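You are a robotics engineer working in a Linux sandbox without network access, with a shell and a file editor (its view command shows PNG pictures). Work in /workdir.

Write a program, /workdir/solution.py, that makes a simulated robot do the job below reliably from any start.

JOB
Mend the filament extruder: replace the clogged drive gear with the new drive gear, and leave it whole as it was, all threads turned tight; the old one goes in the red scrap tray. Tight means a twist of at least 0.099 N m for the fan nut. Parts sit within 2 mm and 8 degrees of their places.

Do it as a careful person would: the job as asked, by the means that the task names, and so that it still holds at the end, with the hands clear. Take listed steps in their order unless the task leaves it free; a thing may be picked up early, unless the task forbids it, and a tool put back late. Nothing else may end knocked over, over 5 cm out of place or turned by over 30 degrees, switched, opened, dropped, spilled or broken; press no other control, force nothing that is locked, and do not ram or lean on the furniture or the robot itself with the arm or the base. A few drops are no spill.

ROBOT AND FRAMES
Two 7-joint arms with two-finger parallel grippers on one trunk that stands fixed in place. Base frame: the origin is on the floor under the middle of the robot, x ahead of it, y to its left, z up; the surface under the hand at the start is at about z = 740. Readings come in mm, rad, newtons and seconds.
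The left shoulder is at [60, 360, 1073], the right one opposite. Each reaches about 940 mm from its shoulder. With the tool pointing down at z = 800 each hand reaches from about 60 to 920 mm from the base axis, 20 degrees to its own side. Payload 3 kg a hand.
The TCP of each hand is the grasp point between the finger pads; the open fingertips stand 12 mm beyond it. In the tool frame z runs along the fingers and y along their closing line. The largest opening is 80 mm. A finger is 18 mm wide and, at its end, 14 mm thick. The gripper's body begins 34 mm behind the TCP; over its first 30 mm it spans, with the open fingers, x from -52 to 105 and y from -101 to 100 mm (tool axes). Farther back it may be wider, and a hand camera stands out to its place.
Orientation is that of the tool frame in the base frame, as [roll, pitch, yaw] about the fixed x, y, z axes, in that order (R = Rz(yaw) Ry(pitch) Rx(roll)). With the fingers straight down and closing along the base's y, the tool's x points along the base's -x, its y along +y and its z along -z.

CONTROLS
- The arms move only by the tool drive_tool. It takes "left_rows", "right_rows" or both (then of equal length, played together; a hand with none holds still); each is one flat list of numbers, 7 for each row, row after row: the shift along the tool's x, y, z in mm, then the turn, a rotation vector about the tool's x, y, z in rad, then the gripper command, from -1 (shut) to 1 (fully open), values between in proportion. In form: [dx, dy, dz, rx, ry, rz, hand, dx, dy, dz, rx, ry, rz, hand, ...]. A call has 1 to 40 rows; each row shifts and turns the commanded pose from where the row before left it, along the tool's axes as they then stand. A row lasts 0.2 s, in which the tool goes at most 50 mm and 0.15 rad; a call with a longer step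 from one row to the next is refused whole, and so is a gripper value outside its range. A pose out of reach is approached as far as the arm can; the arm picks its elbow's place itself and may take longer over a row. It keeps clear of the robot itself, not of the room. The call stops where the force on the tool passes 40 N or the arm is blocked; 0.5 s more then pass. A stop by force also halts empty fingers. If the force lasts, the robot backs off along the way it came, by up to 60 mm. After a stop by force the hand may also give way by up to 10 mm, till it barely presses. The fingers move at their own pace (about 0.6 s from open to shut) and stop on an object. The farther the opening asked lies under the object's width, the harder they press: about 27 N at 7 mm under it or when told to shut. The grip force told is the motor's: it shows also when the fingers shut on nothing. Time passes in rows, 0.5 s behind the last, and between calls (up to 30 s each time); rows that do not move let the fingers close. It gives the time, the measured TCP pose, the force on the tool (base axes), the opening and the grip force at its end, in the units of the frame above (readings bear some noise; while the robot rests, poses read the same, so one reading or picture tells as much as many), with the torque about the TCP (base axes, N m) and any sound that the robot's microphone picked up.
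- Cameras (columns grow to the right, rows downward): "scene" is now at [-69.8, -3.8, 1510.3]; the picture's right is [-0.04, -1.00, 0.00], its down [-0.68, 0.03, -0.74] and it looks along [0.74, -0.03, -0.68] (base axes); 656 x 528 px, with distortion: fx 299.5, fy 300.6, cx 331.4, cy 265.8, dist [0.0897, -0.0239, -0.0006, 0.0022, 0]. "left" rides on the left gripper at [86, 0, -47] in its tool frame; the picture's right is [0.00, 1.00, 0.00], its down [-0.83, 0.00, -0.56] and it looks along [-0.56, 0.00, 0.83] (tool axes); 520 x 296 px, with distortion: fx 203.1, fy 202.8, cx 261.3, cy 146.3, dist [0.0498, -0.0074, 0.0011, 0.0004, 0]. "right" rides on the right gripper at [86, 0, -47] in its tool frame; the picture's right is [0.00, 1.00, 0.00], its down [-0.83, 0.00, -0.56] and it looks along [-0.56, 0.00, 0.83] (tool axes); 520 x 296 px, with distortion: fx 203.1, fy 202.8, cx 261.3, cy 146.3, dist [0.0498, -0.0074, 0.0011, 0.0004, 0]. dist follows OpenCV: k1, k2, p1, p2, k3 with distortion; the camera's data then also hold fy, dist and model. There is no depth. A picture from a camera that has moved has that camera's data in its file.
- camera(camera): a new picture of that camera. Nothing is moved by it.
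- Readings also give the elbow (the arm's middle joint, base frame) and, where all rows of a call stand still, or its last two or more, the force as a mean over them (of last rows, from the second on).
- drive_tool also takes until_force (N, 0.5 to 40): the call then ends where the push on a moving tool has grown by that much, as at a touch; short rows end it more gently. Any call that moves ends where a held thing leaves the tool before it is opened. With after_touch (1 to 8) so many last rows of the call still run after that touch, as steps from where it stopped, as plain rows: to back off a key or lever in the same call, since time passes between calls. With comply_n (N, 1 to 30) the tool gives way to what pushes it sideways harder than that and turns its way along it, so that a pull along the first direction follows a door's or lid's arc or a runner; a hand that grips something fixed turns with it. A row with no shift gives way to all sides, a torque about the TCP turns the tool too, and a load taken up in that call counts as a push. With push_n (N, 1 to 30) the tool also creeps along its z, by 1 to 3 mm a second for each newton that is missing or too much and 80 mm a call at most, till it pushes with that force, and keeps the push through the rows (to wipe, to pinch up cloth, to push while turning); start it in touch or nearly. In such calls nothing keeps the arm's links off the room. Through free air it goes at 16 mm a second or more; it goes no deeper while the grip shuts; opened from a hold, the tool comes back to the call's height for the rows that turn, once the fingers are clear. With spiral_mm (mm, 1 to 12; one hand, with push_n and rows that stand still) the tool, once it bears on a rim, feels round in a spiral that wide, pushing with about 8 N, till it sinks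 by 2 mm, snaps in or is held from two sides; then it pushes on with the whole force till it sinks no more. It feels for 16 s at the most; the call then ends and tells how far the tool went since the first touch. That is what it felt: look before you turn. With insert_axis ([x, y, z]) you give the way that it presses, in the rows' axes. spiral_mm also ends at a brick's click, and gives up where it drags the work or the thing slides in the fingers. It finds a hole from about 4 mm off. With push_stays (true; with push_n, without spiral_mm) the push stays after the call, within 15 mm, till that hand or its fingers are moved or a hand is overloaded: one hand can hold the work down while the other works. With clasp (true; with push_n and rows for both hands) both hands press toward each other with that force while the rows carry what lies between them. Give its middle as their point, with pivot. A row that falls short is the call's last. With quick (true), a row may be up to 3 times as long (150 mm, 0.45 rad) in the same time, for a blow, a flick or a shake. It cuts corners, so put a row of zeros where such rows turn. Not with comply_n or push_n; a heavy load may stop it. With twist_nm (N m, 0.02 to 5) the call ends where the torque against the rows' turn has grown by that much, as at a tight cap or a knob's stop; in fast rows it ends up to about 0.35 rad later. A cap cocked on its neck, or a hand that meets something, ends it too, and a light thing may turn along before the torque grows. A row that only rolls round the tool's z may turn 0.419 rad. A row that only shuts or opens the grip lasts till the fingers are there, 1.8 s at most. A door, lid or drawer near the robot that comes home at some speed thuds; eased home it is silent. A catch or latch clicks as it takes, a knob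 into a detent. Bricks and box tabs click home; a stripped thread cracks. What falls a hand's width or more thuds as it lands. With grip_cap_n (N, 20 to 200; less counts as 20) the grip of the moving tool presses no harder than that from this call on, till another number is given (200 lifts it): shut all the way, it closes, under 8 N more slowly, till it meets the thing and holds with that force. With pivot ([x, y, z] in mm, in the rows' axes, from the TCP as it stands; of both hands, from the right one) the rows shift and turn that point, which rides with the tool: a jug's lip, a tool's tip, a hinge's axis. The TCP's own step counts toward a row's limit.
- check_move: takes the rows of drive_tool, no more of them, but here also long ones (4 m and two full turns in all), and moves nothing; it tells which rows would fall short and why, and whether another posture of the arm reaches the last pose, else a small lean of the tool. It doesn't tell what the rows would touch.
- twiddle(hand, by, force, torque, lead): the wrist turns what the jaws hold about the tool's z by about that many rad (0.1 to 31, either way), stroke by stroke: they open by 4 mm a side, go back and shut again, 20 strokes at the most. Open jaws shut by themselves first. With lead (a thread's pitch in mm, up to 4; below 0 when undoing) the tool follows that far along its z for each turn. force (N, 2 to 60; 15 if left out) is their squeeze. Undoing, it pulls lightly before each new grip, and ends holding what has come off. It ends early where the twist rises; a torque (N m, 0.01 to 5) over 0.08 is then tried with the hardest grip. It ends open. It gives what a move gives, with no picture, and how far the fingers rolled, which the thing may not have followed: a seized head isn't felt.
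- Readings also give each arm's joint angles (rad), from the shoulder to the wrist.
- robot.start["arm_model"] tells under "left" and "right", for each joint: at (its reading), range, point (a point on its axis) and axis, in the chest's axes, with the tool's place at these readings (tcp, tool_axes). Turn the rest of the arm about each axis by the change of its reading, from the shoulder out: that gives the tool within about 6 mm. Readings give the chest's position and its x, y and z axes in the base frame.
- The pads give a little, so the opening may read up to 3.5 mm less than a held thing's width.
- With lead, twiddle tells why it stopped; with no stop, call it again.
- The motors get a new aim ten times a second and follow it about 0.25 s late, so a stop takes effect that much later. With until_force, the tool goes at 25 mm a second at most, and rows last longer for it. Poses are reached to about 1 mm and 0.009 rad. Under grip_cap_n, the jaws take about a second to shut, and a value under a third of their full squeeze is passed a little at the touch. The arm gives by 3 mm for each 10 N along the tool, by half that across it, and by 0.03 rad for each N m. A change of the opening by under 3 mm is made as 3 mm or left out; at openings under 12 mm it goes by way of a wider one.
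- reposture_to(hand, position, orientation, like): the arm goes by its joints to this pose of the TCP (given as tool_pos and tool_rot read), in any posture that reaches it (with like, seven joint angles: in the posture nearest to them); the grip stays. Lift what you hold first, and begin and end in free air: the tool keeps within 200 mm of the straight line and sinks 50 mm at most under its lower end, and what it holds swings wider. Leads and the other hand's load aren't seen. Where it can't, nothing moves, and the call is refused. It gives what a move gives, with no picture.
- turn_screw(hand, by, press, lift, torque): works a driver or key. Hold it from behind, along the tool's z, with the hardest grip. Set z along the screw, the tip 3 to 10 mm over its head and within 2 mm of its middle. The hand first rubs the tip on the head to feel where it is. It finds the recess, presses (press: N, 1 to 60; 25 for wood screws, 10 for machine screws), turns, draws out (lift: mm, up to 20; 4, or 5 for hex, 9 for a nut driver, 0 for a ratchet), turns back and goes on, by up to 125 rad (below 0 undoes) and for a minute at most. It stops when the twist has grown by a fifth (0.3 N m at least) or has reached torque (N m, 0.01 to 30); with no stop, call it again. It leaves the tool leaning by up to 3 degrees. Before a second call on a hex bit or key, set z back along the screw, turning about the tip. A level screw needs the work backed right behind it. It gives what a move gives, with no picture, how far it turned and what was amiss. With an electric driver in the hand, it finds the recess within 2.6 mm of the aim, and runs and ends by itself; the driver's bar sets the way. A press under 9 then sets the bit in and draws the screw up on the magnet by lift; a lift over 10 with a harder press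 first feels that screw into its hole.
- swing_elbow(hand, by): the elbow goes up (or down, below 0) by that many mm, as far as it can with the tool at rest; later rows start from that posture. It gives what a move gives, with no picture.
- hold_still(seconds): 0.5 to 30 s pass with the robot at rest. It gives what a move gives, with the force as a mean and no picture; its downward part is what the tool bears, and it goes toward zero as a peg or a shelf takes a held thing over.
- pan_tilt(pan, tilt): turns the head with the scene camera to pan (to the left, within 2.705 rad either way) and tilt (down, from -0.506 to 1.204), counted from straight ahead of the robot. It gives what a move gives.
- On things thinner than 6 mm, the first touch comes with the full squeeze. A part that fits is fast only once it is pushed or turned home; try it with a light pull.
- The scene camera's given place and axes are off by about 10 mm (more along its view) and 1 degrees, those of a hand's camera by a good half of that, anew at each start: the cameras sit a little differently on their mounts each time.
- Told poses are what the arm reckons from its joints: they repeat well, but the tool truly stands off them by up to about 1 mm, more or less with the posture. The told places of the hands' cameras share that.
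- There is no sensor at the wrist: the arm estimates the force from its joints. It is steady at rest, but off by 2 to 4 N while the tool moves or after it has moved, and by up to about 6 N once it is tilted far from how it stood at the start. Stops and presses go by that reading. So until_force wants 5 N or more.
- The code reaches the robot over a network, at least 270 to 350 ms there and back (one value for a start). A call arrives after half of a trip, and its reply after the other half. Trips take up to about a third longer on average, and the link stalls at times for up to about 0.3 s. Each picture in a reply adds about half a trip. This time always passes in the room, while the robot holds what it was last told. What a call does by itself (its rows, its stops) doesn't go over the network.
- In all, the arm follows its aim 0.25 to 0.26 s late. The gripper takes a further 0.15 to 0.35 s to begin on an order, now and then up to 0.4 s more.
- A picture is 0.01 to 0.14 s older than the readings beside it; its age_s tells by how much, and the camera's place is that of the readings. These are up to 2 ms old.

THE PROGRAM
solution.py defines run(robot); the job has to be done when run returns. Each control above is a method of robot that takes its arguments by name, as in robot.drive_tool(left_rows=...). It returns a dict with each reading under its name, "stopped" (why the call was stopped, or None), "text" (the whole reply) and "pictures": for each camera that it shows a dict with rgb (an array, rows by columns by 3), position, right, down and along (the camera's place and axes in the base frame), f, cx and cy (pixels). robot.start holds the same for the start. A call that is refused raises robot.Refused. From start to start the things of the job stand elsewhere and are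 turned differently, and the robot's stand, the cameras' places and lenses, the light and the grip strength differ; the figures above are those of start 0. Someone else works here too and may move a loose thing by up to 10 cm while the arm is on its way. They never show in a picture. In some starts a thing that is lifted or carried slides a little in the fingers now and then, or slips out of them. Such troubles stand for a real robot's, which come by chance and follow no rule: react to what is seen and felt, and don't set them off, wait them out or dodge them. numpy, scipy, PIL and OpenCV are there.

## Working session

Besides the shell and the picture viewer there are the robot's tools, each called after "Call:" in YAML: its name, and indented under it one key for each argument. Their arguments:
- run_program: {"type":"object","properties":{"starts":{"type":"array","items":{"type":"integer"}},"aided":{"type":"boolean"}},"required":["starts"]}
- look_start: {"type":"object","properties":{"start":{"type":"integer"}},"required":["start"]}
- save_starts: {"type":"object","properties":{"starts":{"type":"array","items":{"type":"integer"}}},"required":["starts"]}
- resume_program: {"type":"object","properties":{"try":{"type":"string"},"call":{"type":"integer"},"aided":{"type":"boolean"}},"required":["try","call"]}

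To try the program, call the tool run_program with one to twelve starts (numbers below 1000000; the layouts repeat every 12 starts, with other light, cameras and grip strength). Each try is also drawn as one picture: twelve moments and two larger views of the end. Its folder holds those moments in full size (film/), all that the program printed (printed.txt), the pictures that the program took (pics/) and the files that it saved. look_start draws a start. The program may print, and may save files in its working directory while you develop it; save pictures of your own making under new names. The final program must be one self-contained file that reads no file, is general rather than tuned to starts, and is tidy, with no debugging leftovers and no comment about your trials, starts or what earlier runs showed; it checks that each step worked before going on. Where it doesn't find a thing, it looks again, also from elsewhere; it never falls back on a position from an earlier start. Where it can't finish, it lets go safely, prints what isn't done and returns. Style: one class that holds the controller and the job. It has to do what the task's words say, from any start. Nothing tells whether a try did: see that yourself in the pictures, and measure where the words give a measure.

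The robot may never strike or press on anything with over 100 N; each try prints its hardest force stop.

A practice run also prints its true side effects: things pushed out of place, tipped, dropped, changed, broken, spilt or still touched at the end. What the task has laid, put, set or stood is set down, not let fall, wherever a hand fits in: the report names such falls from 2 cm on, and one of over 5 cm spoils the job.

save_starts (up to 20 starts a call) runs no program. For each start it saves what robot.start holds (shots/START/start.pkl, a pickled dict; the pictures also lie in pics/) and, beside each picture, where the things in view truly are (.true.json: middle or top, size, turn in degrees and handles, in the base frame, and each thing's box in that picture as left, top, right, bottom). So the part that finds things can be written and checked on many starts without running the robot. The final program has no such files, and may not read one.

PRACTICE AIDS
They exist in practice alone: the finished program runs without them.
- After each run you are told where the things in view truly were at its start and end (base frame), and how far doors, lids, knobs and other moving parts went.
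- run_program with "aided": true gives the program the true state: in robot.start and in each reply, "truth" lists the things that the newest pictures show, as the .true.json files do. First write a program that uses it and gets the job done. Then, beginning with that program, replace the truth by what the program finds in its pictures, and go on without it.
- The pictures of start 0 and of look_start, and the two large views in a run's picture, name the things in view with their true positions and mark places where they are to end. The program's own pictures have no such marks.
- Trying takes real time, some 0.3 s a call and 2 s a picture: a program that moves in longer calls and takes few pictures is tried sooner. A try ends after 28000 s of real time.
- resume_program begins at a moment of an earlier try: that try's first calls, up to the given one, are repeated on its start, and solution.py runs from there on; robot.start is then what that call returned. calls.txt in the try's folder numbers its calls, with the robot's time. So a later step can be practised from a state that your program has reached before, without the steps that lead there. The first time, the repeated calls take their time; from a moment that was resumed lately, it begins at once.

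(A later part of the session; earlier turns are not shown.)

```bash
cd /workdir/dev; cat mk.sh; wc -l p1.py p2.py probe.py ld.py mock.py; cat p1.py
```

```text
#!/bin/bash
cd /workdir/dev; if [ "$1" = final ]; then cat p1.py p2.py > ../solution.py; else cat p1.py p2.py probe.py $1 > ../solution.py; fi; python -m py_compile ../solution.py && wc -l ../solution.py
  412 p1.py
  567 p2.py
   88 probe.py
   26 ld.py
  109 mock.py
 1202 total
"""Replaces the clogged drive gear of the filament extruder.

Edge models of the kit are fitted to the hand cameras' pictures. All places are kept in the
station's frame: origin on the board under the motor shaft, x away from the nozzle, z up (mm).
"""
from types import SimpleNamespace as Record

import cv2
import numpy as np
from numpy.linalg import norm
from scipy.ndimage import maximum_filter1d
from scipy.optimize import least_squares
from scipy.spatial.transform import Rotation

UP = np.array([0.0, 0.0, 1.0])
LEVEL = np.eye(3)
DOWN = np.diag([-1.0, 1.0, -1.0])


# ---------------------------------------------------------------- poses

def turned(vector):
    return Rotation.from_rotvec(vector).as_matrix()


def turn_of(rot):
    return Rotation.from_matrix(rot).as_rotvec()


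def yawed(angle):
    return turned(UP * angle)


def wrapped(angle):
    return (angle + np.pi) % (2 * np.pi) - np.pi


def placed(pos=(0, 0, 0), rot=LEVEL, solid=None):
    return Record(pos=np.array(pos, float), rot=rot, solid=solid)


def moved(thing, pos, rot=None):
    return Record(**{**vars(thing), "pos": np.array(pos, float), "rot": thing.rot if rot is None else rot})


def raised(thing, height):
    return moved(thing, thing.pos + UP * height)


def carried(frame, thing):
    """The thing, given in the frame's coordinates, in those that the frame is given in."""
    return moved(thing, frame.pos + frame.rot @ thing.pos, frame.rot @ thing.rot)


def within(frame, thing):
    """The thing in the frame's coordinates."""
    return moved(thing, (thing.pos - frame.pos) @ frame.rot, frame.rot.T @ thing.rot)


def inverse(frame):
    return within(frame, placed())


def spread(thing, points):
    return points @ thing.rot.T + thing.pos


def posed(stance):
    """The tool's pose for a stance: place, yaw, and tilt about x and y."""
    return placed(stance[:3], turned((*stance[4:6], 0)) @ yawed(stance[3]) @ DOWN)


# ---------------------------------------------------------------- shapes

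def line(a, b, step=2.0):
    """Points along a straight edge, each with the edge's direction."""
    a, b = np.array(a, float), np.array(b, float)
    count = max(2, int(norm(b - a) / step))
    along = (np.arange(count)[:, None] + 0.5) / count
    return np.c_[a + along * (b - a), np.tile((b - a) / norm(b - a), (count, 1))]


def ring(x, y, z, radius):
    count = max(12, int(radius) * 4)
    a = (np.arange(count) + 0.5) * 2 * np.pi / count
    return np.c_[x + radius * np.cos(a), y + radius * np.sin(a), np.full(count, z), -np.sin(a), np.cos(a), 0 * a]


def box_edges(box, step=2.0):
    low, high = box[0::2], box[1::2]
    edges = []
    for k in range(3):
        i, j = (k + 1) % 3, (k + 2) % 3
        if high[k] - low[k] > 2.5:
            for u in {low[i], high[i]}:
                for v in {low[j], high[j]}:
                    a, b = np.zeros(3), np.zeros(3)
                    a[[i, j, k]] = u, v, low[k] + 0.7
                    b[[i, j, k]] = u, v, high[k] - 0.7
                    edges.append(line(a, b, step))
    return np.vstack(edges)


def shape(boxes=(), rods=(), marks=(), dull_boxes=(), dull_rods=()):
    """A solid of boxes (x0, x1, y0, y1, z0, z1) and upright rods (x, y, radius, z0, z1).

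    Marks are further edges. Dull pieces take up room, but have no edges to go by.
    """
    def rims(boxes, rods, step):
        return [np.zeros((0, 6)), *(box_edges(box, step) for box in boxes),
                *(ring(x, y, z, radius) for x, y, radius, *ends in rods for z in ends)]

    all_boxes, all_rods = [*boxes, *dull_boxes], [*rods, *dull_rods]
    return Record(edges=np.vstack([*rims(boxes, rods, 2.0), *marks]), sides=list(rods),
                  boxes=np.array(all_boxes, float).reshape(-1, 6), rods=all_rods,
                  cloud=np.vstack(rims(all_boxes, all_rods, 5.0))[:, :3])


def outline(solid, eye):
    edges = [solid.edges]
    for x, y, radius, z0, z1 in solid.sides:
        distance = np.hypot(eye[0] - x, eye[1] - y)
        if distance > 1.5 * radius:
            for side in (-1, 1):
                a = np.arctan2(eye[1] - y, eye[0] - x) + side * np.arccos(radius / distance)
                u, v = x + radius * np.cos(a), y + radius * np.sin(a)
                edges.append(line((u, v, z0 + 0.7), (u, v, z1 - 0.7), 1.5))
    return np.vstack(edges)


def crossing(box, points, rays, grow):
    """Where the rays from the points enter and leave the box."""
    rays = np.where(abs(rays) < 1e-9, 1e-9, rays)
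    a, b = (box[0::2] - grow - points) / rays, (box[1::2] + grow - points) / rays
    return np.minimum(a, b).max(1), np.maximum(a, b).min(1)


def hides(solid, points, eye, grow=-0.15):
    """Which of the points the solid hides from the eye (all in the solid's frame)."""
    rays = eye - points
    hidden = np.zeros(len(points), bool)
    for box in solid.boxes:
        enter, leave = crossing(box, points, rays, grow)
        hidden |= np.maximum(enter, 0) < np.minimum(leave, 1)
    flat = (rays[:, :2] ** 2).sum(1) + 1e-9
    for x, y, radius, z0, z1 in solid.rods:
        off = points[:, :2] - (x, y)
        half = (off * rays[:, :2]).sum(1)
        root = np.sqrt(np.maximum(half ** 2 - flat * ((off ** 2).sum(1) - (radius + grow) ** 2), 0))
        enter, leave = crossing(np.array([z0, z1]), points[:, 2:], rays[:, 2:], grow)
        hidden |= np.maximum(enter, (-half - root) / flat).clip(0) < np.minimum(leave, (root - half) / flat).clip(max=1)
    return hidden


def covered(things, points, eye, grow):
    hidden = np.zeros(len(points), bool)
    for thing in things:
        hidden |= hides(thing.solid, (points - thing.pos) @ thing.rot, (eye - thing.pos) @ thing.rot, grow)
    return hidden


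def finger_boxes(inner, outer):
    """The room that the fingers take up at openings from inner to outer."""
    return [(-width, width, *sorted((side * (inner / 2 + near), side * (outer / 2 + far))), back, front)
            for side in (-1, 1) for width, near, far, back, front in ((9.5, -0.5, 15, -9, 12.3), (13, 4, 27, -45, -6))]


def lift_needed(boxes, pose, cloud, margin):
    """How far boxes that ride on the pose have to rise to be clear of the board and of the cloud."""
    points, up = (cloud - pose.pos) @ pose.rot, pose.rot[2]
    lifts = []
    for box in np.array(boxes, float):
        enter, leave = crossing(box, points, -up, margin)
        lowest = pose.pos[2] + np.minimum(box[0::2] * up, box[1::2] * up).sum()
        lifts.append(leave[enter < leave].max(initial=max(margin - 3, 0) - lowest))
    return max(lifts)


# ---------------------------------------------------------------- pictures

def make_view(picture):
    """A picture with its camera, posed as the robot tells it."""
    image = cv2.GaussianBlur(picture["rgb"].astype(np.float32), (0, 0), 0.6)
    axes = np.array([picture["right"], picture["down"], picture["along"]]).T
    return Record(image=image, slope=(cv2.Sobel(image, -1, 1, 0) / 8, cv2.Sobel(image, -1, 0, 1) / 8),
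                  lens=np.array([[picture["f"], 0, picture["cx"]], [0, picture["fy"], picture["cy"]], [0, 0, 1]]),
                  dist=np.array(picture["dist"], float), pos=np.array(picture["position"], float), rot=turned(turn_of(axes)))


def corrected(view, error):
    """The view shifted and turned along its own axes by the error of its camera's mount."""
    return moved(view, view.pos + view.rot @ error[:3], view.rot @ turned(error[3:]))


def project(view, points):
    local = (points - view.pos) @ view.rot
    depth = np.maximum(local[..., 2], 1.0)
    x, y = local[..., 0] / depth, local[..., 1] / depth
    k1, k2, p1, p2, k3 = view.dist
    r = np.minimum(x * x + y * y, 3.5)
    gain = 1 + r * (k1 + r * (k2 + r * k3))
    flat = np.stack([x * gain + 2 * p1 * x * y + p2 * (r + 2 * x * x),
                     y * gain + 2 * p2 * x * y + p1 * (r + 2 * y * y)], -1)
    return flat * np.diag(view.lens)[:2] + view.lens[:2, 2]


def on_level(view, pixels, z):
    flat = cv2.undistortPoints(np.array(pixels, float).reshape(-1, 1, 2), view.lens, view.dist).reshape(-1, 2)
    rays = np.c_[flat, np.ones(len(flat))] @ view.rot.T
    return view.pos + rays * (z - view.pos[2]) / np.minimum(rays[:, 2:], -1e-3)


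def sample(image, pixels, mode=cv2.INTER_LINEAR):
    pixels = pixels.astype(np.float32)
    return cv2.remap(image, pixels[..., 0], pixels[..., 1], mode, borderMode=cv2.BORDER_REPLICATE)


def in_picture(view, pixels):
    height, width = view.image.shape[:2]
    return (pixels > 2).all(-1) & (pixels < (width - 3, height - 3)).all(-1)


def seen_edges(view, thing, others):
    """The thing's edge points that show in the view, with their pixels and the normals there."""
    eye = within(thing, view).pos
    edges = outline(thing.solid, eye)
    edges = edges[~hides(thing.solid, edges[:, :3], eye)]
    points = spread(thing, edges[:, :3])
    pixels = project(view, points)
    shows = in_picture(view, pixels) & ~covered(others, points, view.pos, 0.5)
    points, pixels = points[shows], pixels[shows]
    along = project(view, points + 0.1 * edges[shows, 3:] @ thing.rot.T) - pixels
    return points, pixels, along[:, ::-1] * (1, -1) / (norm(along, axis=1)[:, None] + 1e-9)


def edge_score(view, pixels, normals):
    """How well rows of pixels lie on edges of the picture that run the expected way."""
    gx, gy = (sample(slope, pixels) for slope in view.slope)
    nx, ny = normals[:, :1].astype(np.float32), normals[:, 1:].astype(np.float32)
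    across, along = norm(gx * nx + gy * ny, axis=-1), norm(gx * ny - gy * nx, axis=-1)
    return ((across - 0.6 * along) / (across + along + 10)).mean(-1)


def nearest_edges(view, pixels, normals, reach):
    """How far along each normal the picture has an edge, and how much that is worth."""
    steps = np.arange(-reach - 1, reach + 1.01, 0.5)
    track = pixels[:, None] + steps[:, None] * normals[:, None]
    aside = (normals[:, ::-1] * (0.8, -0.8))[:, None]
    colours = sum(sample(view.image, track + k * aside, cv2.INTER_CUBIC) for k in (-1, 0, 1)) / 3
    slope = norm(colours[:, 2:] - colours[:, :-2], axis=2)
    before, peak, after, steps = slope[:, :-2], slope[:, 1:-1], slope[:, 2:], steps[2:-2]
    merit = (peak >= before) * (peak >= after) * np.minimum(peak, 60) * np.exp(-(steps / reach) ** 2)
    best = np.arange(len(pixels)), merit.argmax(1)
    bend = np.minimum(before[best] - 2 * peak[best] + after[best], -1e-6)
    weight = np.clip((peak[best] - 3) / 15, 0, 1) * (merit[best] > 0)
    return np.where(weight > 0, steps[best[1]] + 0.25 * (before[best] - after[best]) / bend, 0), weight


def search(view, thing, others, span, step=0.7, turns=(0.0,), axes=LEVEL):
    """The thing shifted along the first two axes and turned about the third, as it fits the picture best."""
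    steps = np.arange(-round(span / step), round(span / step) + 1) * step
    shifts = np.array([(x, y, 0) for x in steps for y in steps]) @ axes.T
    best, score = thing, -1.0
    for turn in turns:
        trial = moved(thing, thing.pos, turned(axes[:, 2] * turn) @ thing.rot)
        points, _, normals = seen_edges(view, trial, others)
        if len(points) > 12:
            some = slice(None, None, 1 + len(points) // 200)
            scores = edge_score(view, project(view, points[some] + shifts[:, None]), normals[some])
            if scores.max() > score:
                best, score = moved(trial, trial.pos + shifts[scores.argmax()]), scores.max()
    return best


def refine(view, thing, others, slack, axes=LEVEL, reaches=(2.0, 1.5, 1.2)):
    """Pulls the thing's edges onto the picture's; slack is how far it may shift and turn along the axes."""
    change, prior, fit = np.zeros(6), 1 / np.square(slack), moved(thing, thing.pos)
    points, pixels, normals = seen_edges(view, fit, others)
    for reach in reaches:
        if len(points) > 12:
            miss, weight = nearest_edges(view, pixels, normals, reach)
            pull = np.stack([((project(view, points + 0.01 * e) - pixels) * normals).sum(1) for e in LEVEL], 1)
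            slopes, step = 100 * np.c_[pull @ axes, np.cross(points - fit.pos, pull) @ axes], np.zeros(6)
            for _ in range(6):
                trusted = slopes.T * weight / (1 + ((miss - slopes @ step) / (reach / 3)) ** 2)
                step = np.linalg.solve(trusted @ slopes + np.diag(prior), trusted @ miss - prior * change)
            change += step
            fit = moved(thing, thing.pos + axes @ change[:3], turned(axes @ change[3:]) @ thing.rot)
            points, pixels, normals = seen_edges(view, fit, others)
    fit.pixels = pixels
    fit.score = float(edge_score(view, pixels[None], normals)[0]) if len(points) > 12 else -1.0
    return fit


def tinted(colours, tint):
    r, g, b = np.moveaxis(colours, -1, 0)
    return {"orange": lambda: (r > 1.4 * g) & (g > 1.4 * b) & (g > 0.3 * r) & (r > 50),
            "brass": lambda: (r > 1.5 * b) & (g > 1.4 * b) & (g > 0.55 * r),
            "brown": lambda: (r > 1.15 * g) & (r > 1.3 * b),
            "red": lambda: (r > 2 * g) & (r > 1.8 * b) & (g < 1.5 * b + 5),
            "blue": lambda: (b > 1.45 * r) & (b > 1.25 * g),
            "teal": lambda: (g > 1.2 * r) & (b > 1.15 * r) & (b < 1.2 * g),
            "grey": lambda: np.ptp(colours, axis=-1) < 0.22 * colours.max(-1) + 5}[tint]()


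def share(view, pixels, tint, scales=(0.2, 0.4, 0.55, 0.7, 0.85)):
    """How much of the area that the pixels outline has the tint."""
    middle = pixels.mean(0)
    return tinted(sample(view.image, middle + np.multiply.outer(scales, pixels - middle)), tint).mean()


def patches(mask, least):
    """The pixels of each connected patch of the mask."""
    joined = cv2.morphologyEx(mask.astype(np.uint8), cv2.MORPH_CLOSE, np.ones((3, 3), np.uint8))
    count, labels, stats, _ = cv2.connectedComponentsWithStats(joined)
    return [np.argwhere(labels == k)[:, ::-1].astype(float) for k in range(1, count) if stats[k, 4] >= least]


# ---------------------------------------------------------------- the kit

BOARD_HEIGHT = 748.0
STUDS = ((-15.5, 15.5), (15.5, -15.5))
STUD_TOP, SHAFT_TOP, NUT_PERCH, MAT = 106.0, 60.0, 103.3, 0.55
MAT_BOX = (-108.4, 187.8, -257.8, 257.8, MAT, MAT)
LABEL = (-105, -92.5, 149.6, 250.2, MAT, MAT)
CORNERS = [(a, b) for a in (1, -1) for b in (1, -1)]
RAILS = [(90.3, 140.3, y - 4, y + 4, MAT, 7.4) for y in (74, 96, 144, 166, 214, 236)]
CRADLE = [(*sorted((a * x0, a * x1)), *sorted((b * y0, b * y1)), MAT, 21.8) for a, b in CORNERS
          for x0, x1, y0, y1 in ((7.7, 27.4, 21.8, 27.4), (21.8, 27.4, 7.7, 21.8))]
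STATION = shape(
    boxes=[*CRADLE, *RAILS, (-26.7, -21.3, -17.7, 4.6, 40, 55.8), (-19.4, 10.1, -19.7, -10.9, 40, 48.7),
           (-45.9, -34.1, -12.7, 0.7, MAT, 38), (-69.6, -58.1, -13.4, 5.5, 39.4, 53.2), (-19.1, -12.8, -42.2, -20, 41.1, 48.6)],
    rods=[(-30, -130, 8.8, MAT, 3.0), *((x, y, *rod) for x, y in STUDS for rod in ((4.3, 40, 63), (1.7, 63, 103.5)))],
    marks=[box_edges(MAT_BOX, 6), box_edges(LABEL, 4), box_edges((-21, 21, -21, 21, 39.4, 39.4))],
    dull_boxes=[(-20.6, 20.6, -20.6, 20.6, 0, 39.3), (-54, -26.8, -15, 1.5, 39, 56), (-59, -54, -10, -4, 44, 50),
                (-77, -69.7, -10, -4, 43, 50)],
    dull_rods=[(-30, -130, 2.5, 3, 14), (0, 0, 2.5, 40, SHAFT_TOP), *((x, y, 1.5, 103.5, STUD_TOP) for x, y in STUDS)])
BACKDROP = line((205, -300, 170), (205, 300, 170), 10)[:, :3]
GRILLE = np.vstack([ring(0, 0, 5, radius) for radius in (17.2, 13.7, 11.7, 9.2, 7.2, 4.7)])
GUARD = shape([(-20, 20, -20, 20, 0, 5)],
              marks=[GRILLE[(abs(GRILLE[:, :2]) > 1.4).all(1)], *(ring(15.5 * a, 15.5 * b, 5, 2.15) for a, b in CORNERS)])
FAN = shape([(-20, 20, -20, 20, 0, 10)],
            marks=[*(ring(0, 0, 10, radius) for radius in (7.3, 7.3, 18)), *(ring(15.5 * a, 15.5 * b, 10, 2.3) for a, b in CORNERS)])
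SINK = shape([(-19.9, -11, -20, 10.5, 0, 11), (11, 19.9, -10.5, 20, 0, 11)], rods=[(x, y, 4.6, 3, 11) for x, y in STUDS],
             marks=[*(ring(x, y, 11, 2.3) for x, y in STUDS * 2), box_edges((-20, 20, -20, 20, 0, 0))],
             dull_boxes=[(-11, 11, -20, 20, 0, 11), (-20, 20, -20, 20, 0, 3)])
SPACER = shape(rods=[(0, 0, 6, 0, 10)], marks=[ring(0, 0, 10, 2.3)])
NUT = shape(rods=[(0, 0, 7.9, 4, 12.4), (0, 0, 5, 0, 4)], marks=[ring(0, 0, 13, 2.1)] * 2)
GEAR = shape(rods=[(0, 0, 5.9, 0, 20.8)], marks=[ring(0, 0, 21, 2.7)] * 2)
TRAY = shape(marks=[box_edges((-45, 45, -35, 35, 0, 22), 4), box_edges((-41, 41, -31, 31, 4, 22), 4)],
             dull_boxes=[(-45, 45, -35, 35, 0, 4), (-45, -41, -35, 35, 0, 22), (41, 45, -35, 35, 0, 22),
                         (-45, 45, -35, -31, 0, 22), (-45, 45, 31, 35, 0, 22)])
WHOLE = Record(**{**vars(STATION), "edges": np.vstack([STATION.edges, GUARD.edges + (0, 0, 94, 0, 0, 0)]),
                  "boxes": np.vstack([STATION.boxes, [(-20, 20, -20, 20, 63, 74), (-20, 20, -20, 20, 84, 99)]]),
                  "rods": [*STATION.rods, *((x, y, *rod) for x, y in STUDS for rod in ((6, 74, 84), (8, 99, 113)))]})


def spot_station(view):
    """The whole extruder's rough pose in a view, by the guard's orange and the heater block's blue."""
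    found = []
    for guard in patches(tinted(view.image, "orange"), 40):
        top = on_level(view, guard, BOARD_HEIGHT + 99).mean(0)
        for block in patches(tinted(view.image, "blue"), 10):
            away = (top - on_level(view, block, BOARD_HEIGHT + 50).mean(0))[:2]
            if abs(norm(away) - 64) < 25 and share(view, block, "teal", (3, 4, 5)) > 0.2:
                found.append((len(guard) * len(block), top - UP * 99, np.arctan2(away[1], away[0]) - 0.06))
    if not found:
        return None
    _, pos, yaw = max(found, key=lambda pair: pair[0])
    return placed(pos, yawed(yaw), WHOLE)


def register(view, guess, others, span):
    """The station's pose as the view has it, from a guess that may be off by the span."""
    fits = []
    for nearer in np.arange(-2, 3) * span if span > 3 else [0]:
        trial = moved(guess, guess.pos - nearer * view.rot[:, 2])
        trial = search(view, trial, others, span, 1.3, np.linspace(-0.02, 0.02, 9) * span)
        fits.append(refine(view, trial, others, (5, 5, 5, 0.02, 0.02, 0.04), reaches=(5, 4, 3, 2, 1.5, 1.2)))
    return max(fits, key=lambda fit: fit.score)


def solve_mount(shots, station, slack):
    """The mount's error and the station's pose that agree best with shots (told view, station in the camera's frame)."""
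    corners = np.array([(60 * a, 60 * b, z) for a, b in CORNERS for z in (0, 110)], float)

    def shifted(values):
        return moved(station, station.pos + values[6:9], turned(values[9:]) @ station.rot)

    def misses(values):
        true = spread(shifted(values), corners)
        gaps = [spread(carried(corrected(view, values[:6]), seen), corners) - true for view, seen in shots]
        return np.r_[np.ravel(gaps), values / scale]

    scale = np.r_[5, 5, 12, 0.015, 0.015, 0.015, slack]
    values = least_squares(misses, np.zeros(12), x_scale=scale, loss="soft_l1").x
    return values[:6], shifted(values)


def strays(view, known):
    """The outlines, as pixels, of whatever lies on or near the mat and is none of the known things."""
    rows, columns = np.nonzero(norm(np.concatenate(view.slope, -1), axis=-1) > 8)
    points = on_level(view, np.c_[columns, rows], 0)

    def inside(box, grow):
        return ((points[:, :2] > np.subtract(box[0:4:2], grow)) & (points[:, :2] < np.add(box[1:4:2], grow))).all(1)

    odd = inside((-330, 186, -380, 350), 0) & (inside(MAT_BOX, -4) | ~inside(MAT_BOX, 11)) & ~inside(LABEL, 4)
    odd[odd] = ~covered(known, points[odd], view.pos, 3.0)
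    mask = np.zeros(view.image.shape[:2], bool)
    mask[rows[odd], columns[odd]] = True
    return patches(mask, 20)
```

```bash
cd /workdir/dev; cat p2.py
```

```text
# ---------------------------------------------------------------- the robot and the job

HAND = [(-23, 23, -102, 102, -66, -34), (-32, 32, -102, 102, -105, -60), (-53, -25, -18, 18, -82, -43),
        (72, 106, -14, 14, -70, -33), (30, 80, -8, 8, -100, -50), (-50, 50, -92, 92, -160, -105)]
CAMERA, SIGHT_LINE = np.array([86.0, 0.0, -47.0]), np.array([-0.56, 0.0, 0.83])
REACH = 702.0
WRIST_MIDDLE, WRIST_PLAY = -0.785, 2.6
GRIP_CAP = 32
TIGHT, PITCH = 0.11, 0.7
GOOD_FIT = 0.3
TRIES = 3
NUDGES = [(0, 0), (0.9, 0), (-0.9, 0), (0, 0.9), (0, -0.9), (1.8, 0), (-1.8, 0)]


def make_part(name, solid, tint, seat=None, symmetry=16, opening=24, rise=13.6, yaw=-np.pi / 2):
    """A loose thing. Its grip is the tool's pose in its frame; at is its pose, in the tool's frame while it is held."""
    low, high = solid.cloud.min(0), solid.cloud.max(0)
    seat = seat and placed(seat, solid=solid)
    return Record(name=name, solid=solid, tint=tint, seat=seat, at=seat, seated=bool(seat), last=np.zeros(3),
                  width=high[0] - low[0], height=high[2], box=np.ravel([low, high], "F"), opening=opening,
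                  turns=np.arange(symmetry) * 2 * np.pi / symmetry, round=symmetry > 4,
                  grip=posed((0, 0, rise, yaw, 0, 0)))


def alike(part, pose):
    """The poses in which the part is as good as in the given one, the least turned first."""
    poses = [moved(pose, pose.pos, pose.rot @ yawed(turn)) for turn in part.turns]
    return sorted(poses, key=lambda each: round(norm(turn_of(each.rot)), 3))


def resting(part, spot, rot):
    """The part turned so, with its middle over the spot and its lowest point at the spot's height."""
    middle = rot[:, 2] * part.height / 2
    return placed(spot - (*middle[:2], (part.solid.cloud @ rot[2]).min()), rot, part.solid)


class Mender:
    def __init__(self, robot):
        self.robot, self.readings = robot, robot.start
        self.arms = [Record(name=name, side=side, shoulder=placed((60, 360 * side, 1073)), opening=80.0,
                            error=np.zeros(6), station=None) for name, side in (("left", 1), ("right", -1))]
        self.arm = self.worker = self.arms[0]
        self.frame = placed((700, 0, BOARD_HEIGHT), solid=WHOLE)
        self.held = None
        self.stack = [
            *(make_part("fan nut", NUT, "brass", (x, y, 99), opening=25, rise=14.3) for x, y in STUDS),
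            make_part("fan guard", GUARD, "orange", (0, 0, 94), 4, 52, 13.4),
            make_part("fan", FAN, "grey", (0, 0, 84), 4, 52),
            *(make_part("spacer", SPACER, "grey", (x, y, 74)) for x, y in STUDS),
            make_part("heat sink", SINK, "grey", (0, 0, 63), 2, 52)]
        self.old_gear, self.new_gear = (make_part(f"{age} gear", GEAR, tint, (0, 0, 40), 16, 20, 29.4, -np.pi / 4)
                                        for age, tint in (("clogged", "brown"), ("new", "brass")))
        self.new_gear.at, self.new_gear.seated = None, False
        self.tray = make_part("scrap tray", TRAY, "red", symmetry=2)
        self.parts = [*self.stack, self.old_gear, self.new_gear, self.tray]

    # ------------------------------------------------------------ readings and geometry

    def reading(self, name):
        return np.array(self.readings[f"{self.arm.name}_{name}"], float)

    def tool(self):
        rot = Rotation.from_euler("xyz", self.reading("tool_rot")).as_matrix()
        return within(self.frame, placed(self.reading("tool_pos"), rot))

    def easy_yaw(self, arm, pos, wrist=WRIST_MIDDLE):
        """The tool's yaw at that place with the wrist at that angle."""
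        away = pos - within(self.frame, arm.shoulder).pos
        return np.arctan2(away[1], away[0]) + arm.side * wrist

    def stance(self, arm, pose, wrist=WRIST_MIDDLE):
        axis = np.cross(pose.rot[:, 2], UP)
        tilt = axis * np.arctan2(norm(axis), -pose.rot[2, 2]) / max(norm(axis), 1e-9)
        near = self.easy_yaw(arm, pose.pos, wrist)
        return np.r_[pose.pos, near + wrapped(turn_of(turned(-tilt) @ pose.rot @ DOWN)[2] - near), tilt[:2]]

    def present_stance(self):
        return self.stance(self.arm, self.tool(), self.reading("joint angles")[6])

    def overreach(self, arm, pose):
        wrist = within(pose, within(self.frame, arm.shoulder)).pos + UP * 207
        return np.hypot(norm(wrist[:2]) - 88, wrist[2]) - REACH

    def wrist_allows(self, arm, pose):
        return abs(self.stance(arm, pose)[3] - self.easy_yaw(arm, pose.pos)) < WRIST_PLAY - 0.15

    def scenery(self, but=None):
        """The station and the things that stand at known places."""
        return [placed(solid=STATION), *(part.at for part in self.parts if part.at and part is not but and part is not self.held)]

    def cloud(self, but=None):
        return np.vstack([BACKDROP, *(spread(thing, thing.solid.cloud) for thing in self.scenery(but))])

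    def lift_to_clear(self, pose, cloud, opening):
        """How far the pose is too low for the hand and its load to pass over things."""
        lift = lift_needed(HAND + finger_boxes(0, max(opening, self.arm.opening)), pose, cloud, 8)
        return max(0, lift, lift_needed([self.held.box], carried(pose, self.held.at), cloud, 8) if self.held else 0)

    def above(self, pose, height=0):
        pose = raised(pose, height)
        return raised(pose, self.lift_to_clear(pose, self.cloud(), 0))

    def can_work(self, arm, pose, part, cloud):
        """Whether the arm can have its hand there, shut on the part or open round it."""
        return (self.wrist_allows(arm, pose) and self.overreach(arm, pose) < 0
                and lift_needed(HAND + finger_boxes(part.width, part.opening), pose, cloud, 3) <= 0
                and not covered(self.scenery(part), pose.pos[None] - UP * 8, spread(raised(pose, 15), CAMERA), 3)[0])

    def holding(self, goal):
        """The tool's pose that puts the held part there."""
        return carried(goal, inverse(self.held.at))

    # ------------------------------------------------------------ motion

    def play(self, steps, **options):
        """Drives the steps; tells whether they ran through without a touch."""
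        rows = [[*map(float, step), self.arm.opening / 40 - 1] for step in steps]
        for first in range(0, len(rows), 40):
            flat = [value for row in rows[first:first + 40] for value in row]
            self.readings = self.robot.drive_tool(**{f"{self.arm.name}_rows": flat}, grip_cap_n=GRIP_CAP, **options)
            if self.held and self.reading("finger_gap") < self.held.width - 4.5:
                part, self.held = self.held, None
                self.forget(part, self.tool().pos)
                raise RuntimeError("it slipped out of the fingers")
            if self.readings["stopped"] and "until_force" not in options:
                raise RuntimeError(self.readings["stopped"])
            if self.readings["stopped"]:
                return False
        return True

    def follow(self, stances, speed, **options):
        here, steps = self.present_stance(), []
        for there in stances:
            count = int(np.ceil(max(norm((there - here)[:3]) / (0.2 * speed), norm((there - here)[3:]) / 0.14)))
            poses = [posed(stance) for stance in np.linspace(here, there, count + 1)]
            steps += [(*step.pos, *turn_of(step.rot)) for step in map(within, poses, poses[1:])]
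            here = there
        return self.play([*steps, np.zeros(6)], **options)

    def go(self, pose, speed=60, **options):
        return self.follow([self.stance(self.arm, pose, self.reading("joint angles")[6])], speed, **options)

    def travel(self, goal, opening=None):
        """Goes to the goal, over whatever is in the way and no higher than that needs."""
        opening = self.arm.opening if opening is None else opening
        start, end, cloud = self.present_stance(), self.stance(self.arm, goal), self.cloud()
        path = np.linspace(start, end, 2 + int(max(norm((end - start)[:2]) / 20, norm((end - start)[3:]) / 0.135)))
        need = maximum_filter1d([stance[2] + self.lift_to_clear(posed(stance), cloud, opening) for stance in path], 3)
        path[:, 2] = np.minimum(np.maximum.accumulate(need), np.maximum.accumulate(need[::-1])[::-1])
        if opening != self.arm.opening and self.lift_to_clear(posed(start), cloud, opening) > 3:
            self.follow(path[:1], 100)
        self.arm.opening = opening
        self.follow([*path, end], 125 if self.held else 200)
        if norm(self.tool().pos - goal.pos) > 6:
            raise RuntimeError("the hand did not get there")

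    def set_fingers(self, opening):
        self.arm.opening = opening
        self.play([np.zeros(6)])

    def roll(self, angle):
        """Turns the tool about the upright by the angle, or as far as the wrist lets it."""
        wrist = self.reading("joint angles")[6]
        end = np.clip(wrist + self.arm.side * angle, WRIST_MIDDLE - WRIST_PLAY, WRIST_MIDDLE + WRIST_PLAY)
        count = 1 + int(abs(end - wrist) / 0.41)
        self.play([(0, 0, 0, 0, 0, self.arm.side * (wrist - end) / count)] * count)
        return self.arm.side * (end - wrist)

    def go_home(self):
        self.travel(within(self.frame, posed((420, 400 * self.arm.side, 1020, 0, 0, 0))))

    def use(self, arm):
        if arm is not self.arm:
            self.go_home()
            self.arm = arm
            if not arm.station:
                self.calibrate()
            self.frame = arm.station

    # ------------------------------------------------------------ seeing

    def snap(self):
        return make_view(self.robot.camera(camera=self.arm.name)["pictures"][self.arm.name])

    def fingers(self):
        tool, gap = self.tool(), float(self.reading("finger_gap"))
        return placed(tool.pos, tool.rot, shape(dull_boxes=finger_boxes(gap, gap)))

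    def in_sight(self, but=None):
        load = [carried(self.tool(), self.held.at)] if self.held and self.held is not but else []
        return [*self.scenery(but), self.fingers(), *load]

    def look(self):
        """A new view, in the station's frame as that view has it."""
        view, self.frame = corrected(self.snap(), self.arm.error), self.arm.station
        station, *others = self.in_sight()
        fit = refine(within(self.frame, view), station, others, (1.5, 1.5, 0.6, 0.003, 0.003, 0.006), reaches=(3, 2, 1.5, 1.2))
        self.frame = carried(self.frame, fit)
        return within(self.frame, view)

    def face(self, target, distance, yaw):
        """Points the camera at the target, from as near to that yaw as gives a free sight."""
        options, cloud = [], self.cloud()
        for turn in np.arange(-6, 6) * np.pi / 6:
            pose = posed((*target, yaw + turn, 0, 0))
            pose = moved(pose, target - pose.rot @ (CAMERA + distance * SIGHT_LINE))
            short = max(0, self.overreach(self.arm, pose) + 5)
            inward = (within(self.frame, self.arm.shoulder).pos - pose.pos) * (1, 1, 0)
            pose = moved(pose, pose.pos + inward * 1.1 * short / norm(inward))
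            lift = self.lift_to_clear(pose, cloud, 80)
            pose = raised(pose, lift)
            hidden = covered(self.scenery(), np.array([target]), spread(pose, CAMERA), 5)[0]
            if self.wrist_allows(self.arm, pose):
                options.append((abs(turn) + (short + lift) / 40 + 5 * hidden, turn, pose))
        self.travel(min(options)[2], 0 if self.held else 80)

    def find_station(self):
        views = [make_view(self.robot.start["pictures"][arm.name]) for arm in self.arms]
        guess = next(filter(None, map(spot_station, views)), None)
        for arm in self.arms:
            for x, y in ((560, 60), (480, 260), (700, 150)):
                if not guess:
                    self.arm = arm
                    self.travel(within(self.frame, posed((x, y * arm.side, 1060, 0, 0, 0))))
                    guess = spot_station(self.snap())
                    self.go_home()
        if not guess:
            raise RuntimeError("the extruder is nowhere to be seen")
        self.frame = guess
        # The free half of the mat is on the left, so the left hand is the better worker.
        self.worker = min(self.arms, key=lambda arm: self.overreach(arm, posed((0, 0, 110, 0, 0, 0))) - 25 * arm.side)
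        self.arm = self.other(self.worker)
        self.use(self.worker)

    def other(self, arm):
        return self.arms[arm is self.arms[0]]

    def calibrate(self):
        """Finds how the camera sits on the hand, and for the worker also where the station is."""
        arm, shots, first = self.arm, [], self.arm is self.worker
        known = self.frame if first else self.worker.station
        slack = (30, 30, 0.2, 0.001, 0.001, 0.2) if first else (0.5, 0.5, 0.2, 0.001, 0.001, 0.002)
        for wrist in (None, 1.3, 0.0, -1.4, -2.8) if first else (None, None):
            if wrist is None or not shots:
                self.face(UP * 120, 170, 0.6 * arm.side * len(shots))
            else:
                inward = within(self.frame, arm.shoulder).pos * (0.03, 0.03, 0)
                self.travel(posed((*(inward + UP * 150), self.easy_yaw(arm, inward, wrist), 0, 0)))
            told = self.snap()
            view = corrected(told, arm.error)
            guess = (first and not shots and spot_station(view)) or self.frame
            others = [carried(self.frame, thing) for thing in self.in_sight()[1 if not first else -1:]]
            fit = register(view, moved(placed(solid=WHOLE if first else STATION), guess.pos, guess.rot), others, 3 if shots else 9)
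            if fit.score > GOOD_FIT + 0.05:
                shots.append((told, within(view, fit)))
                known = placed((*fit.pos[:2], BOARD_HEIGHT), yawed(turn_of(fit.rot)[2])) if first else known
                arm.error, self.frame = solve_mount(shots, known, slack)
        if len(shots) < (3 if first else 1):
            raise RuntimeError(f"the {arm.name} camera does not recognise the extruder")
        arm.station = self.frame

    def sight(self, part, guess, view, span):
        """The part's pose near the guess, or None if the view does not show it there."""
        others = self.in_sight(part)
        turns = (0,) if part.round else np.linspace(-0.03, 0.03, 5) * span
        fit = refine(view, search(view, guess, others, span, turns=turns), others, (2, 2, 0.1, 0.001, 0.001, 0.1))
        return fit if fit.score > GOOD_FIT and share(view, fit.pixels, part.tint) > 0.2 else None

    def on_seat(self, part, view):
        fit = refine(view, part.seat, self.in_sight(part), (0.5, 0.5, 2, 0.001, 0.001, 0.02))
        return fit.score > GOOD_FIT and share(view, fit.pixels, part.tint) > 0.4 and norm(fit.pos - part.seat.pos) < 1.7

    def confirm(self, part, span):
        """Looks at the part anew and keeps its pose."""
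        view = self.look()
        fit = part.at if part.seated else self.sight(part, part.at, view, span)
        if not fit:
            self.forget(part, part.at.pos)
            raise RuntimeError(f"the {part.name} is not where it was")
        part.at = fit

    def forget(self, part, near):
        part.at, part.seated, part.last = None, False, near * (1, 1, 0)

    def in_tray(self, pos):
        return bool(self.tray.at) and (abs(within(self.tray.at, placed(pos)).pos[:2]) < (41, 31)).all()

    def recognise(self, part, view, spot):
        """How the part lies near the spot, or None if it is not there."""
        on_mat = (spot[:2] > np.subtract(MAT_BOX[0:4:2], 2)).all() and (spot[:2] < np.add(MAT_BOX[1:4:2], 2)).all()
        spot = np.r_[spot[:2], 4 if self.in_tray(spot) else 0 if on_mat else -8]
        turns = (0,) if part.round else np.arange(0, part.turns[1], 0.1)
        rots = [yawed(turn) @ turned((tip, 0, 0)) for tip in (0, np.pi)[:1 + (part is not self.tray)] for turn in turns]
        if part.round:
            rots += [yawed(turn) @ turned((np.pi / 2, 0, 0)) for turn in np.arange(0, 2 * np.pi, 0.25)]
        others = self.in_sight(part)
        fits = [search(view, resting(part, spot, rot), others, 8 + part.width / 4, 0.9 + part.width / 60) for rot in rots]
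        fits = [refine(view, fit, others, (3, 3, 0.1, 0.001, 0.001, 0.1), reaches=(3, 2, 1.5, 1.2)) for fit in fits]
        fit = max(fits, key=lambda fit: fit.score + 0.03 * fit.rot[2, 2])
        return fit if fit.score > GOOD_FIT and share(view, fit.pixels, part.tint) > 0.2 else None

    def find(self, part):
        """Searches near the part's last place, then all over the mat from several sides."""
        sweeps = [(part.last, 260, 0), *(((0, y, 0), 300, yaw) for yaw in (0, -1.2, 1.2) for y in (130, -130))]
        for target, distance, yaw in sweeps:
            self.face(np.array(target, float), distance, yaw)
            view = self.look()
            odd = [(share(view, pixels, part.tint), on_level(view, pixels, part.height / 2).mean(0))
                   for pixels in strays(view, self.in_sight())]
            for likeness, spot in sorted(odd, key=lambda each: -each[0])[:4]:
                if likeness > 0.1:
                    self.face(spot, 130 + part.width / 2, yaw)
                    part.at = self.recognise(part, self.look(), spot)
                    if part.at:
                        return
        raise RuntimeError(f"the {part.name} is nowhere to be seen")

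    def check_hold(self):
        """Fits the held part in a new view; tells whether it still sits as it was taken."""
        view, tool, part = self.look(), self.tool(), self.held
        believed, others, pads = carried(tool, part.at), self.in_sight(part), tool.rot[:, [2, 0, 1]]
        firm = refine(view, believed, others, (0.3, 0.3, 0.3, 0.001, 0.001, 0.001), pads)
        slid = search(view, believed, others, 6, 0.6, np.linspace(-0.4, 0.4, 9), pads)
        slid = refine(view, slid, others, (2, 2, 0.3, 0.005, 0.005, 0.1), pads)
        sits = firm.score > 0.25
        part.at = within(tool, firm if sits else slid)
        return sits

    # ------------------------------------------------------------ handling

    def approach(self, part, pose):
        """Brings the open fingers round the part, taking it to stand in that pose."""
        part.at = pose
        self.travel(self.above(carried(pose, part.grip), 30), part.opening)
        self.confirm(part, 6)
        goal = carried(part.at, part.grip)
        self.go(raised(goal, 14))
        if not self.go(goal, 25, until_force=10):
            raise RuntimeError("the fingers met something on their way down")

    def grasp(self, part):
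        self.set_fingers(0)
        if abs(self.reading("finger_gap") - part.width + 1) > 3:
            self.forget(part, part.at.pos)
            raise RuntimeError("the fingers did not shut on it")

    def take_hold(self, part):
        nominal = inverse(part.grip)
        pos = within(self.tool(), part.at).pos * (1, 0, 1)
        self.held, part.at, part.seated = part, placed(pos, nominal.rot, part.solid), False

    def let_go(self):
        part, self.held = self.held, None
        part.at = carried(self.tool(), part.at)
        self.set_fingers(part.opening)

    def pick(self, part, pose):
        self.approach(part, pose)
        self.confirm(part, 1)
        self.grasp(part)
        self.take_hold(part)
        self.go(self.above(self.tool(), 12), 40)

    def seat_for(self, part, winding):
        """The part's seat, turned to suit the wrist; for a nut, so that a whole stroke of that sign lies ahead."""
        if part.solid is NUT:
            yaw = self.easy_yaw(self.arm, part.seat.pos) - winding * (WRIST_PLAY - 0.15)
            return moved(part.seat, part.seat.pos, yawed(yaw) @ DOWN @ part.grip.rot.T)
        poses = alike(part, part.seat)[::8 if part.solid is GEAR else 1]
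        return next(pose for pose in poses if self.wrist_allows(self.arm, carried(pose, part.grip)))

    def stroke(self, part, angle, press=0.0):
        """Takes the nut anew, with the wrist wound back, and turns it."""
        self.set_fingers(part.opening)
        self.roll(-angle)
        self.go(posed((*(part.at.pos + part.grip.pos), self.present_stance()[3], 0, 0)), 20)
        self.grasp(part)
        if press:
            self.go(raised(self.tool(), -press))
        height = part.at.pos[2] + self.roll(angle) * PITCH / (2 * np.pi)
        part.at = moved(part.at, (*part.at.pos[:2], np.clip(height, part.seat.pos[2], NUT_PERCH)))

    def unscrew(self, part):
        self.approach(part, moved(part.at, part.at.pos, self.seat_for(part, 1).rot))
        for count in range(14):
            self.stroke(part, 6)
            before = self.tool()
            if count >= 5:
                self.go(raised(before, 3))
                if self.tool().pos[2] - before.pos[2] > 2.2:
                    if self.go(raised(before, 9), 8, until_force=7):
                        part.at = moved(part.at, self.tool().pos + UP * (NUT_PERCH - before.pos[2]))
                        self.take_hold(part)
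                        return self.go(self.above(self.tool()), 40)
                self.go(before)
        raise RuntimeError("it does not come off its stud")

    def screw_on(self, part):
        self.roll(-6)
        self.let_go()
        part.at, part.seated = moved(part.seat, (*part.seat.pos[:2], NUT_PERCH)), True
        for count in range(7):
            self.stroke(part, -6, press=1.0 if count < 2 else 0.0)
        for _ in range(3):
            self.set_fingers(part.opening)
            self.roll(6)
            self.readings = self.robot.twiddle(hand=self.arm.name, by=4.0, force=30, torque=TIGHT, lead=PITCH)
            if "twist" in str(self.readings["stopped"]):
                self.stroke(part, -1.5)
                return self.set_fingers(part.opening)
        raise RuntimeError("it does not get tight")

    def free_spot(self, part, arms):
        """A pose on the mat with room round it, at which these arms can take the part."""
        cloud = self.cloud(part)
        spots = [np.array((x, y, 0.0)) for x in range(-80, 121, 10) for y in range(-220, 221, 10)]
        for spot in sorted(spots, key=lambda spot: norm((spot - (-20, 90 * self.worker.side, 0)) * (0.6, 1, 0))):
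            if norm(cloud[:, :2] - spot[:2], axis=1).min() > 28 + part.width / 2 and abs(spot[1]) > 80:
                poses = alike(part, placed(spot, solid=part.solid))[:1 if len(arms) == 1 and not part.round else None]
                handy = [next((pose for pose in poses if self.can_work(arm, carried(pose, part.grip), part, cloud)), None)
                         for arm in arms]
                if all(handy):
                    return handy[0]
        raise RuntimeError("there is no free place on the mat")

    def set_down(self, goal):
        part = self.held
        self.travel(self.holding(raised(goal, 10)))
        self.check_hold()
        pose = self.holding(raised(goal, 0.2))
        spare = -lift_needed(HAND + finger_boxes(part.width, part.opening), pose, self.cloud(), 0)
        self.go(raised(pose, max(0, 0.3 - spare)), 15, until_force=8)
        self.let_go()
        self.go(self.above(self.tool(), 30))
        part.at = resting(part, goal.pos, yawed(turn_of(goal.rot)[2]))
        self.confirm(part, 4)

    def fetch(self, part, arm):
        """Ends with the part in that arm's hand, wherever it was."""
        for _ in range(8):
            if self.held is part and self.arm is arm:
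                return
            if self.held:
                self.set_down(self.free_spot(self.held, [self.arm, arm]))
            elif not part.at:
                self.find(part)
            elif part.seated and part.solid is NUT:
                self.use(self.worker)
                self.unscrew(part)
            elif part.seated:
                self.use(self.worker)
                self.pick(part, self.seat_for(part, 0))
            else:
                cloud = self.cloud(part)
                ways = ((taker, pose) for taker in (arm, self.other(arm)) for pose in alike(part, part.at)
                        if pose.rot[2, 2] > 0.9 and self.can_work(taker, carried(pose, part.grip), part, cloud))
                taker, pose = next(ways, (None, None))
                if not taker:
                    raise RuntimeError("no hand can take it as it lies")
                self.use(taker)
                self.pick(part, pose)
        raise RuntimeError("it does not come to hand")

    def slide_on(self, seat):
        """Lowers the held part over its studs or its shaft, with small nudges if it meets their tips."""
        part = self.held
        tip = SHAFT_TOP if part.solid is GEAR else STUD_TOP
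        end = NUT_PERCH - 1 if part.solid is NUT else seat.pos[2] + 0.2

        def at(height, nudge=(0, 0)):
            pose = self.holding(moved(seat, (*seat.pos[:2], height)))
            return moved(pose, pose.pos + pose.rot[:, :2] @ nudge)

        self.travel(self.above(at(tip + 6)))
        for nudge in NUDGES:
            self.go(at(tip + 5))
            if not self.check_hold():
                return False
            self.go(at(tip + 1.5, nudge), 20)
            for height, speed in ((max(tip - 6, end), 7), (end + 3, 20), (end, 8)):
                if height < self.tool().pos[2] - part.at.pos[2] and not self.go(at(height, nudge), speed, until_force=7):
                    break
            if carried(self.tool(), part.at).pos[2] < end + 2:
                return True
        self.go(at(tip + 5))
        return False

    # ------------------------------------------------------------ the steps of the job

    def take_off(self, part):
        self.fetch(part, self.worker)
        self.set_down(self.free_spot(part, [self.worker]))

    def way_into_tray(self, part):
        """An arm, and a pose in the tray in which it can let the part go."""
        cloud = self.cloud(part)
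        spots = [spread(self.tray.at, np.array((x, y, 4.0))) for x in (0, -20, 20) for y in (0, -10, 10)]
        for arm, lean in [(arm, lean) for leans in ((0, 0.1, 0.2), (0.3, 0.4)) for arm in (self.arm, self.other(self.arm)) for lean in leans]:
            for spot in spots:
                tilt = turned(yawed(self.easy_yaw(arm, spot, 0)) @ (0, -lean, 0))
                for pose in alike(part, resting(part, spot, tilt)):
                    if self.can_work(arm, carried(pose, part.grip), part, cloud):
                        return arm, pose
        raise RuntimeError("no hand reaches the scrap tray")

    def scrap(self, part):
        while True:
            if not self.tray.at:
                self.find(self.tray)
            if not part.at:
                self.find(part)
            if part is not self.held and not part.seated and self.in_tray(part.at.pos):
                return
            arm, goal = self.way_into_tray(part)
            self.fetch(part, arm)
            self.travel(self.above(self.holding(goal), 50))
            self.confirm(self.tray, 6)
            arm, goal = self.way_into_tray(part)
            if arm is self.arm:
                self.set_down(goal)

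    def put_on(self, part):
        self.fetch(part, self.worker)
        if not self.slide_on(self.seat_for(part, -1)):
            self.set_down(self.free_spot(part, [self.worker]))
            raise RuntimeError("it did not go on as it was held")
        if part.solid is NUT:
            self.screw_on(part)
        else:
            self.let_go()
        part.at, part.seated = part.seat, True
        self.go(self.above(self.tool(), 30))
        if not self.on_seat(part, self.look()):
            raise RuntimeError("it does not sit in its place")

    def back_off(self, part):
        if not self.held and self.arm.opening < part.opening:
            self.set_fingers(part.opening)
        self.go(self.above(self.tool(), 10), 40)

    def persist(self, step, part):
        for _ in range(TRIES):
            try:
                return step(part)
            except (RuntimeError, self.robot.Refused) as trouble:
                print(f"{part.name}: {trouble}")
                self.back_off(part)
        raise RuntimeError(f"the {part.name} keeps failing")

    def run(self):
        steps = [(self.find, self.tray), (self.find, self.new_gear), *((self.take_off, part) for part in self.stack),
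                 (self.scrap, self.old_gear), *((self.put_on, part) for part in [self.new_gear, *self.stack[::-1]])]
        try:
            self.find_station()
            while steps:
                self.persist(*steps[0])
                steps.pop(0)
            print("The extruder is mended.")
        except (RuntimeError, self.robot.Refused) as trouble:
            print(f"Giving up: {trouble}. Not done: " + ", ".join(f"{step.__name__} {part.name}" for step, part in steps))
        self.go_home()


def run(robot):
    Mender(robot).run()
```

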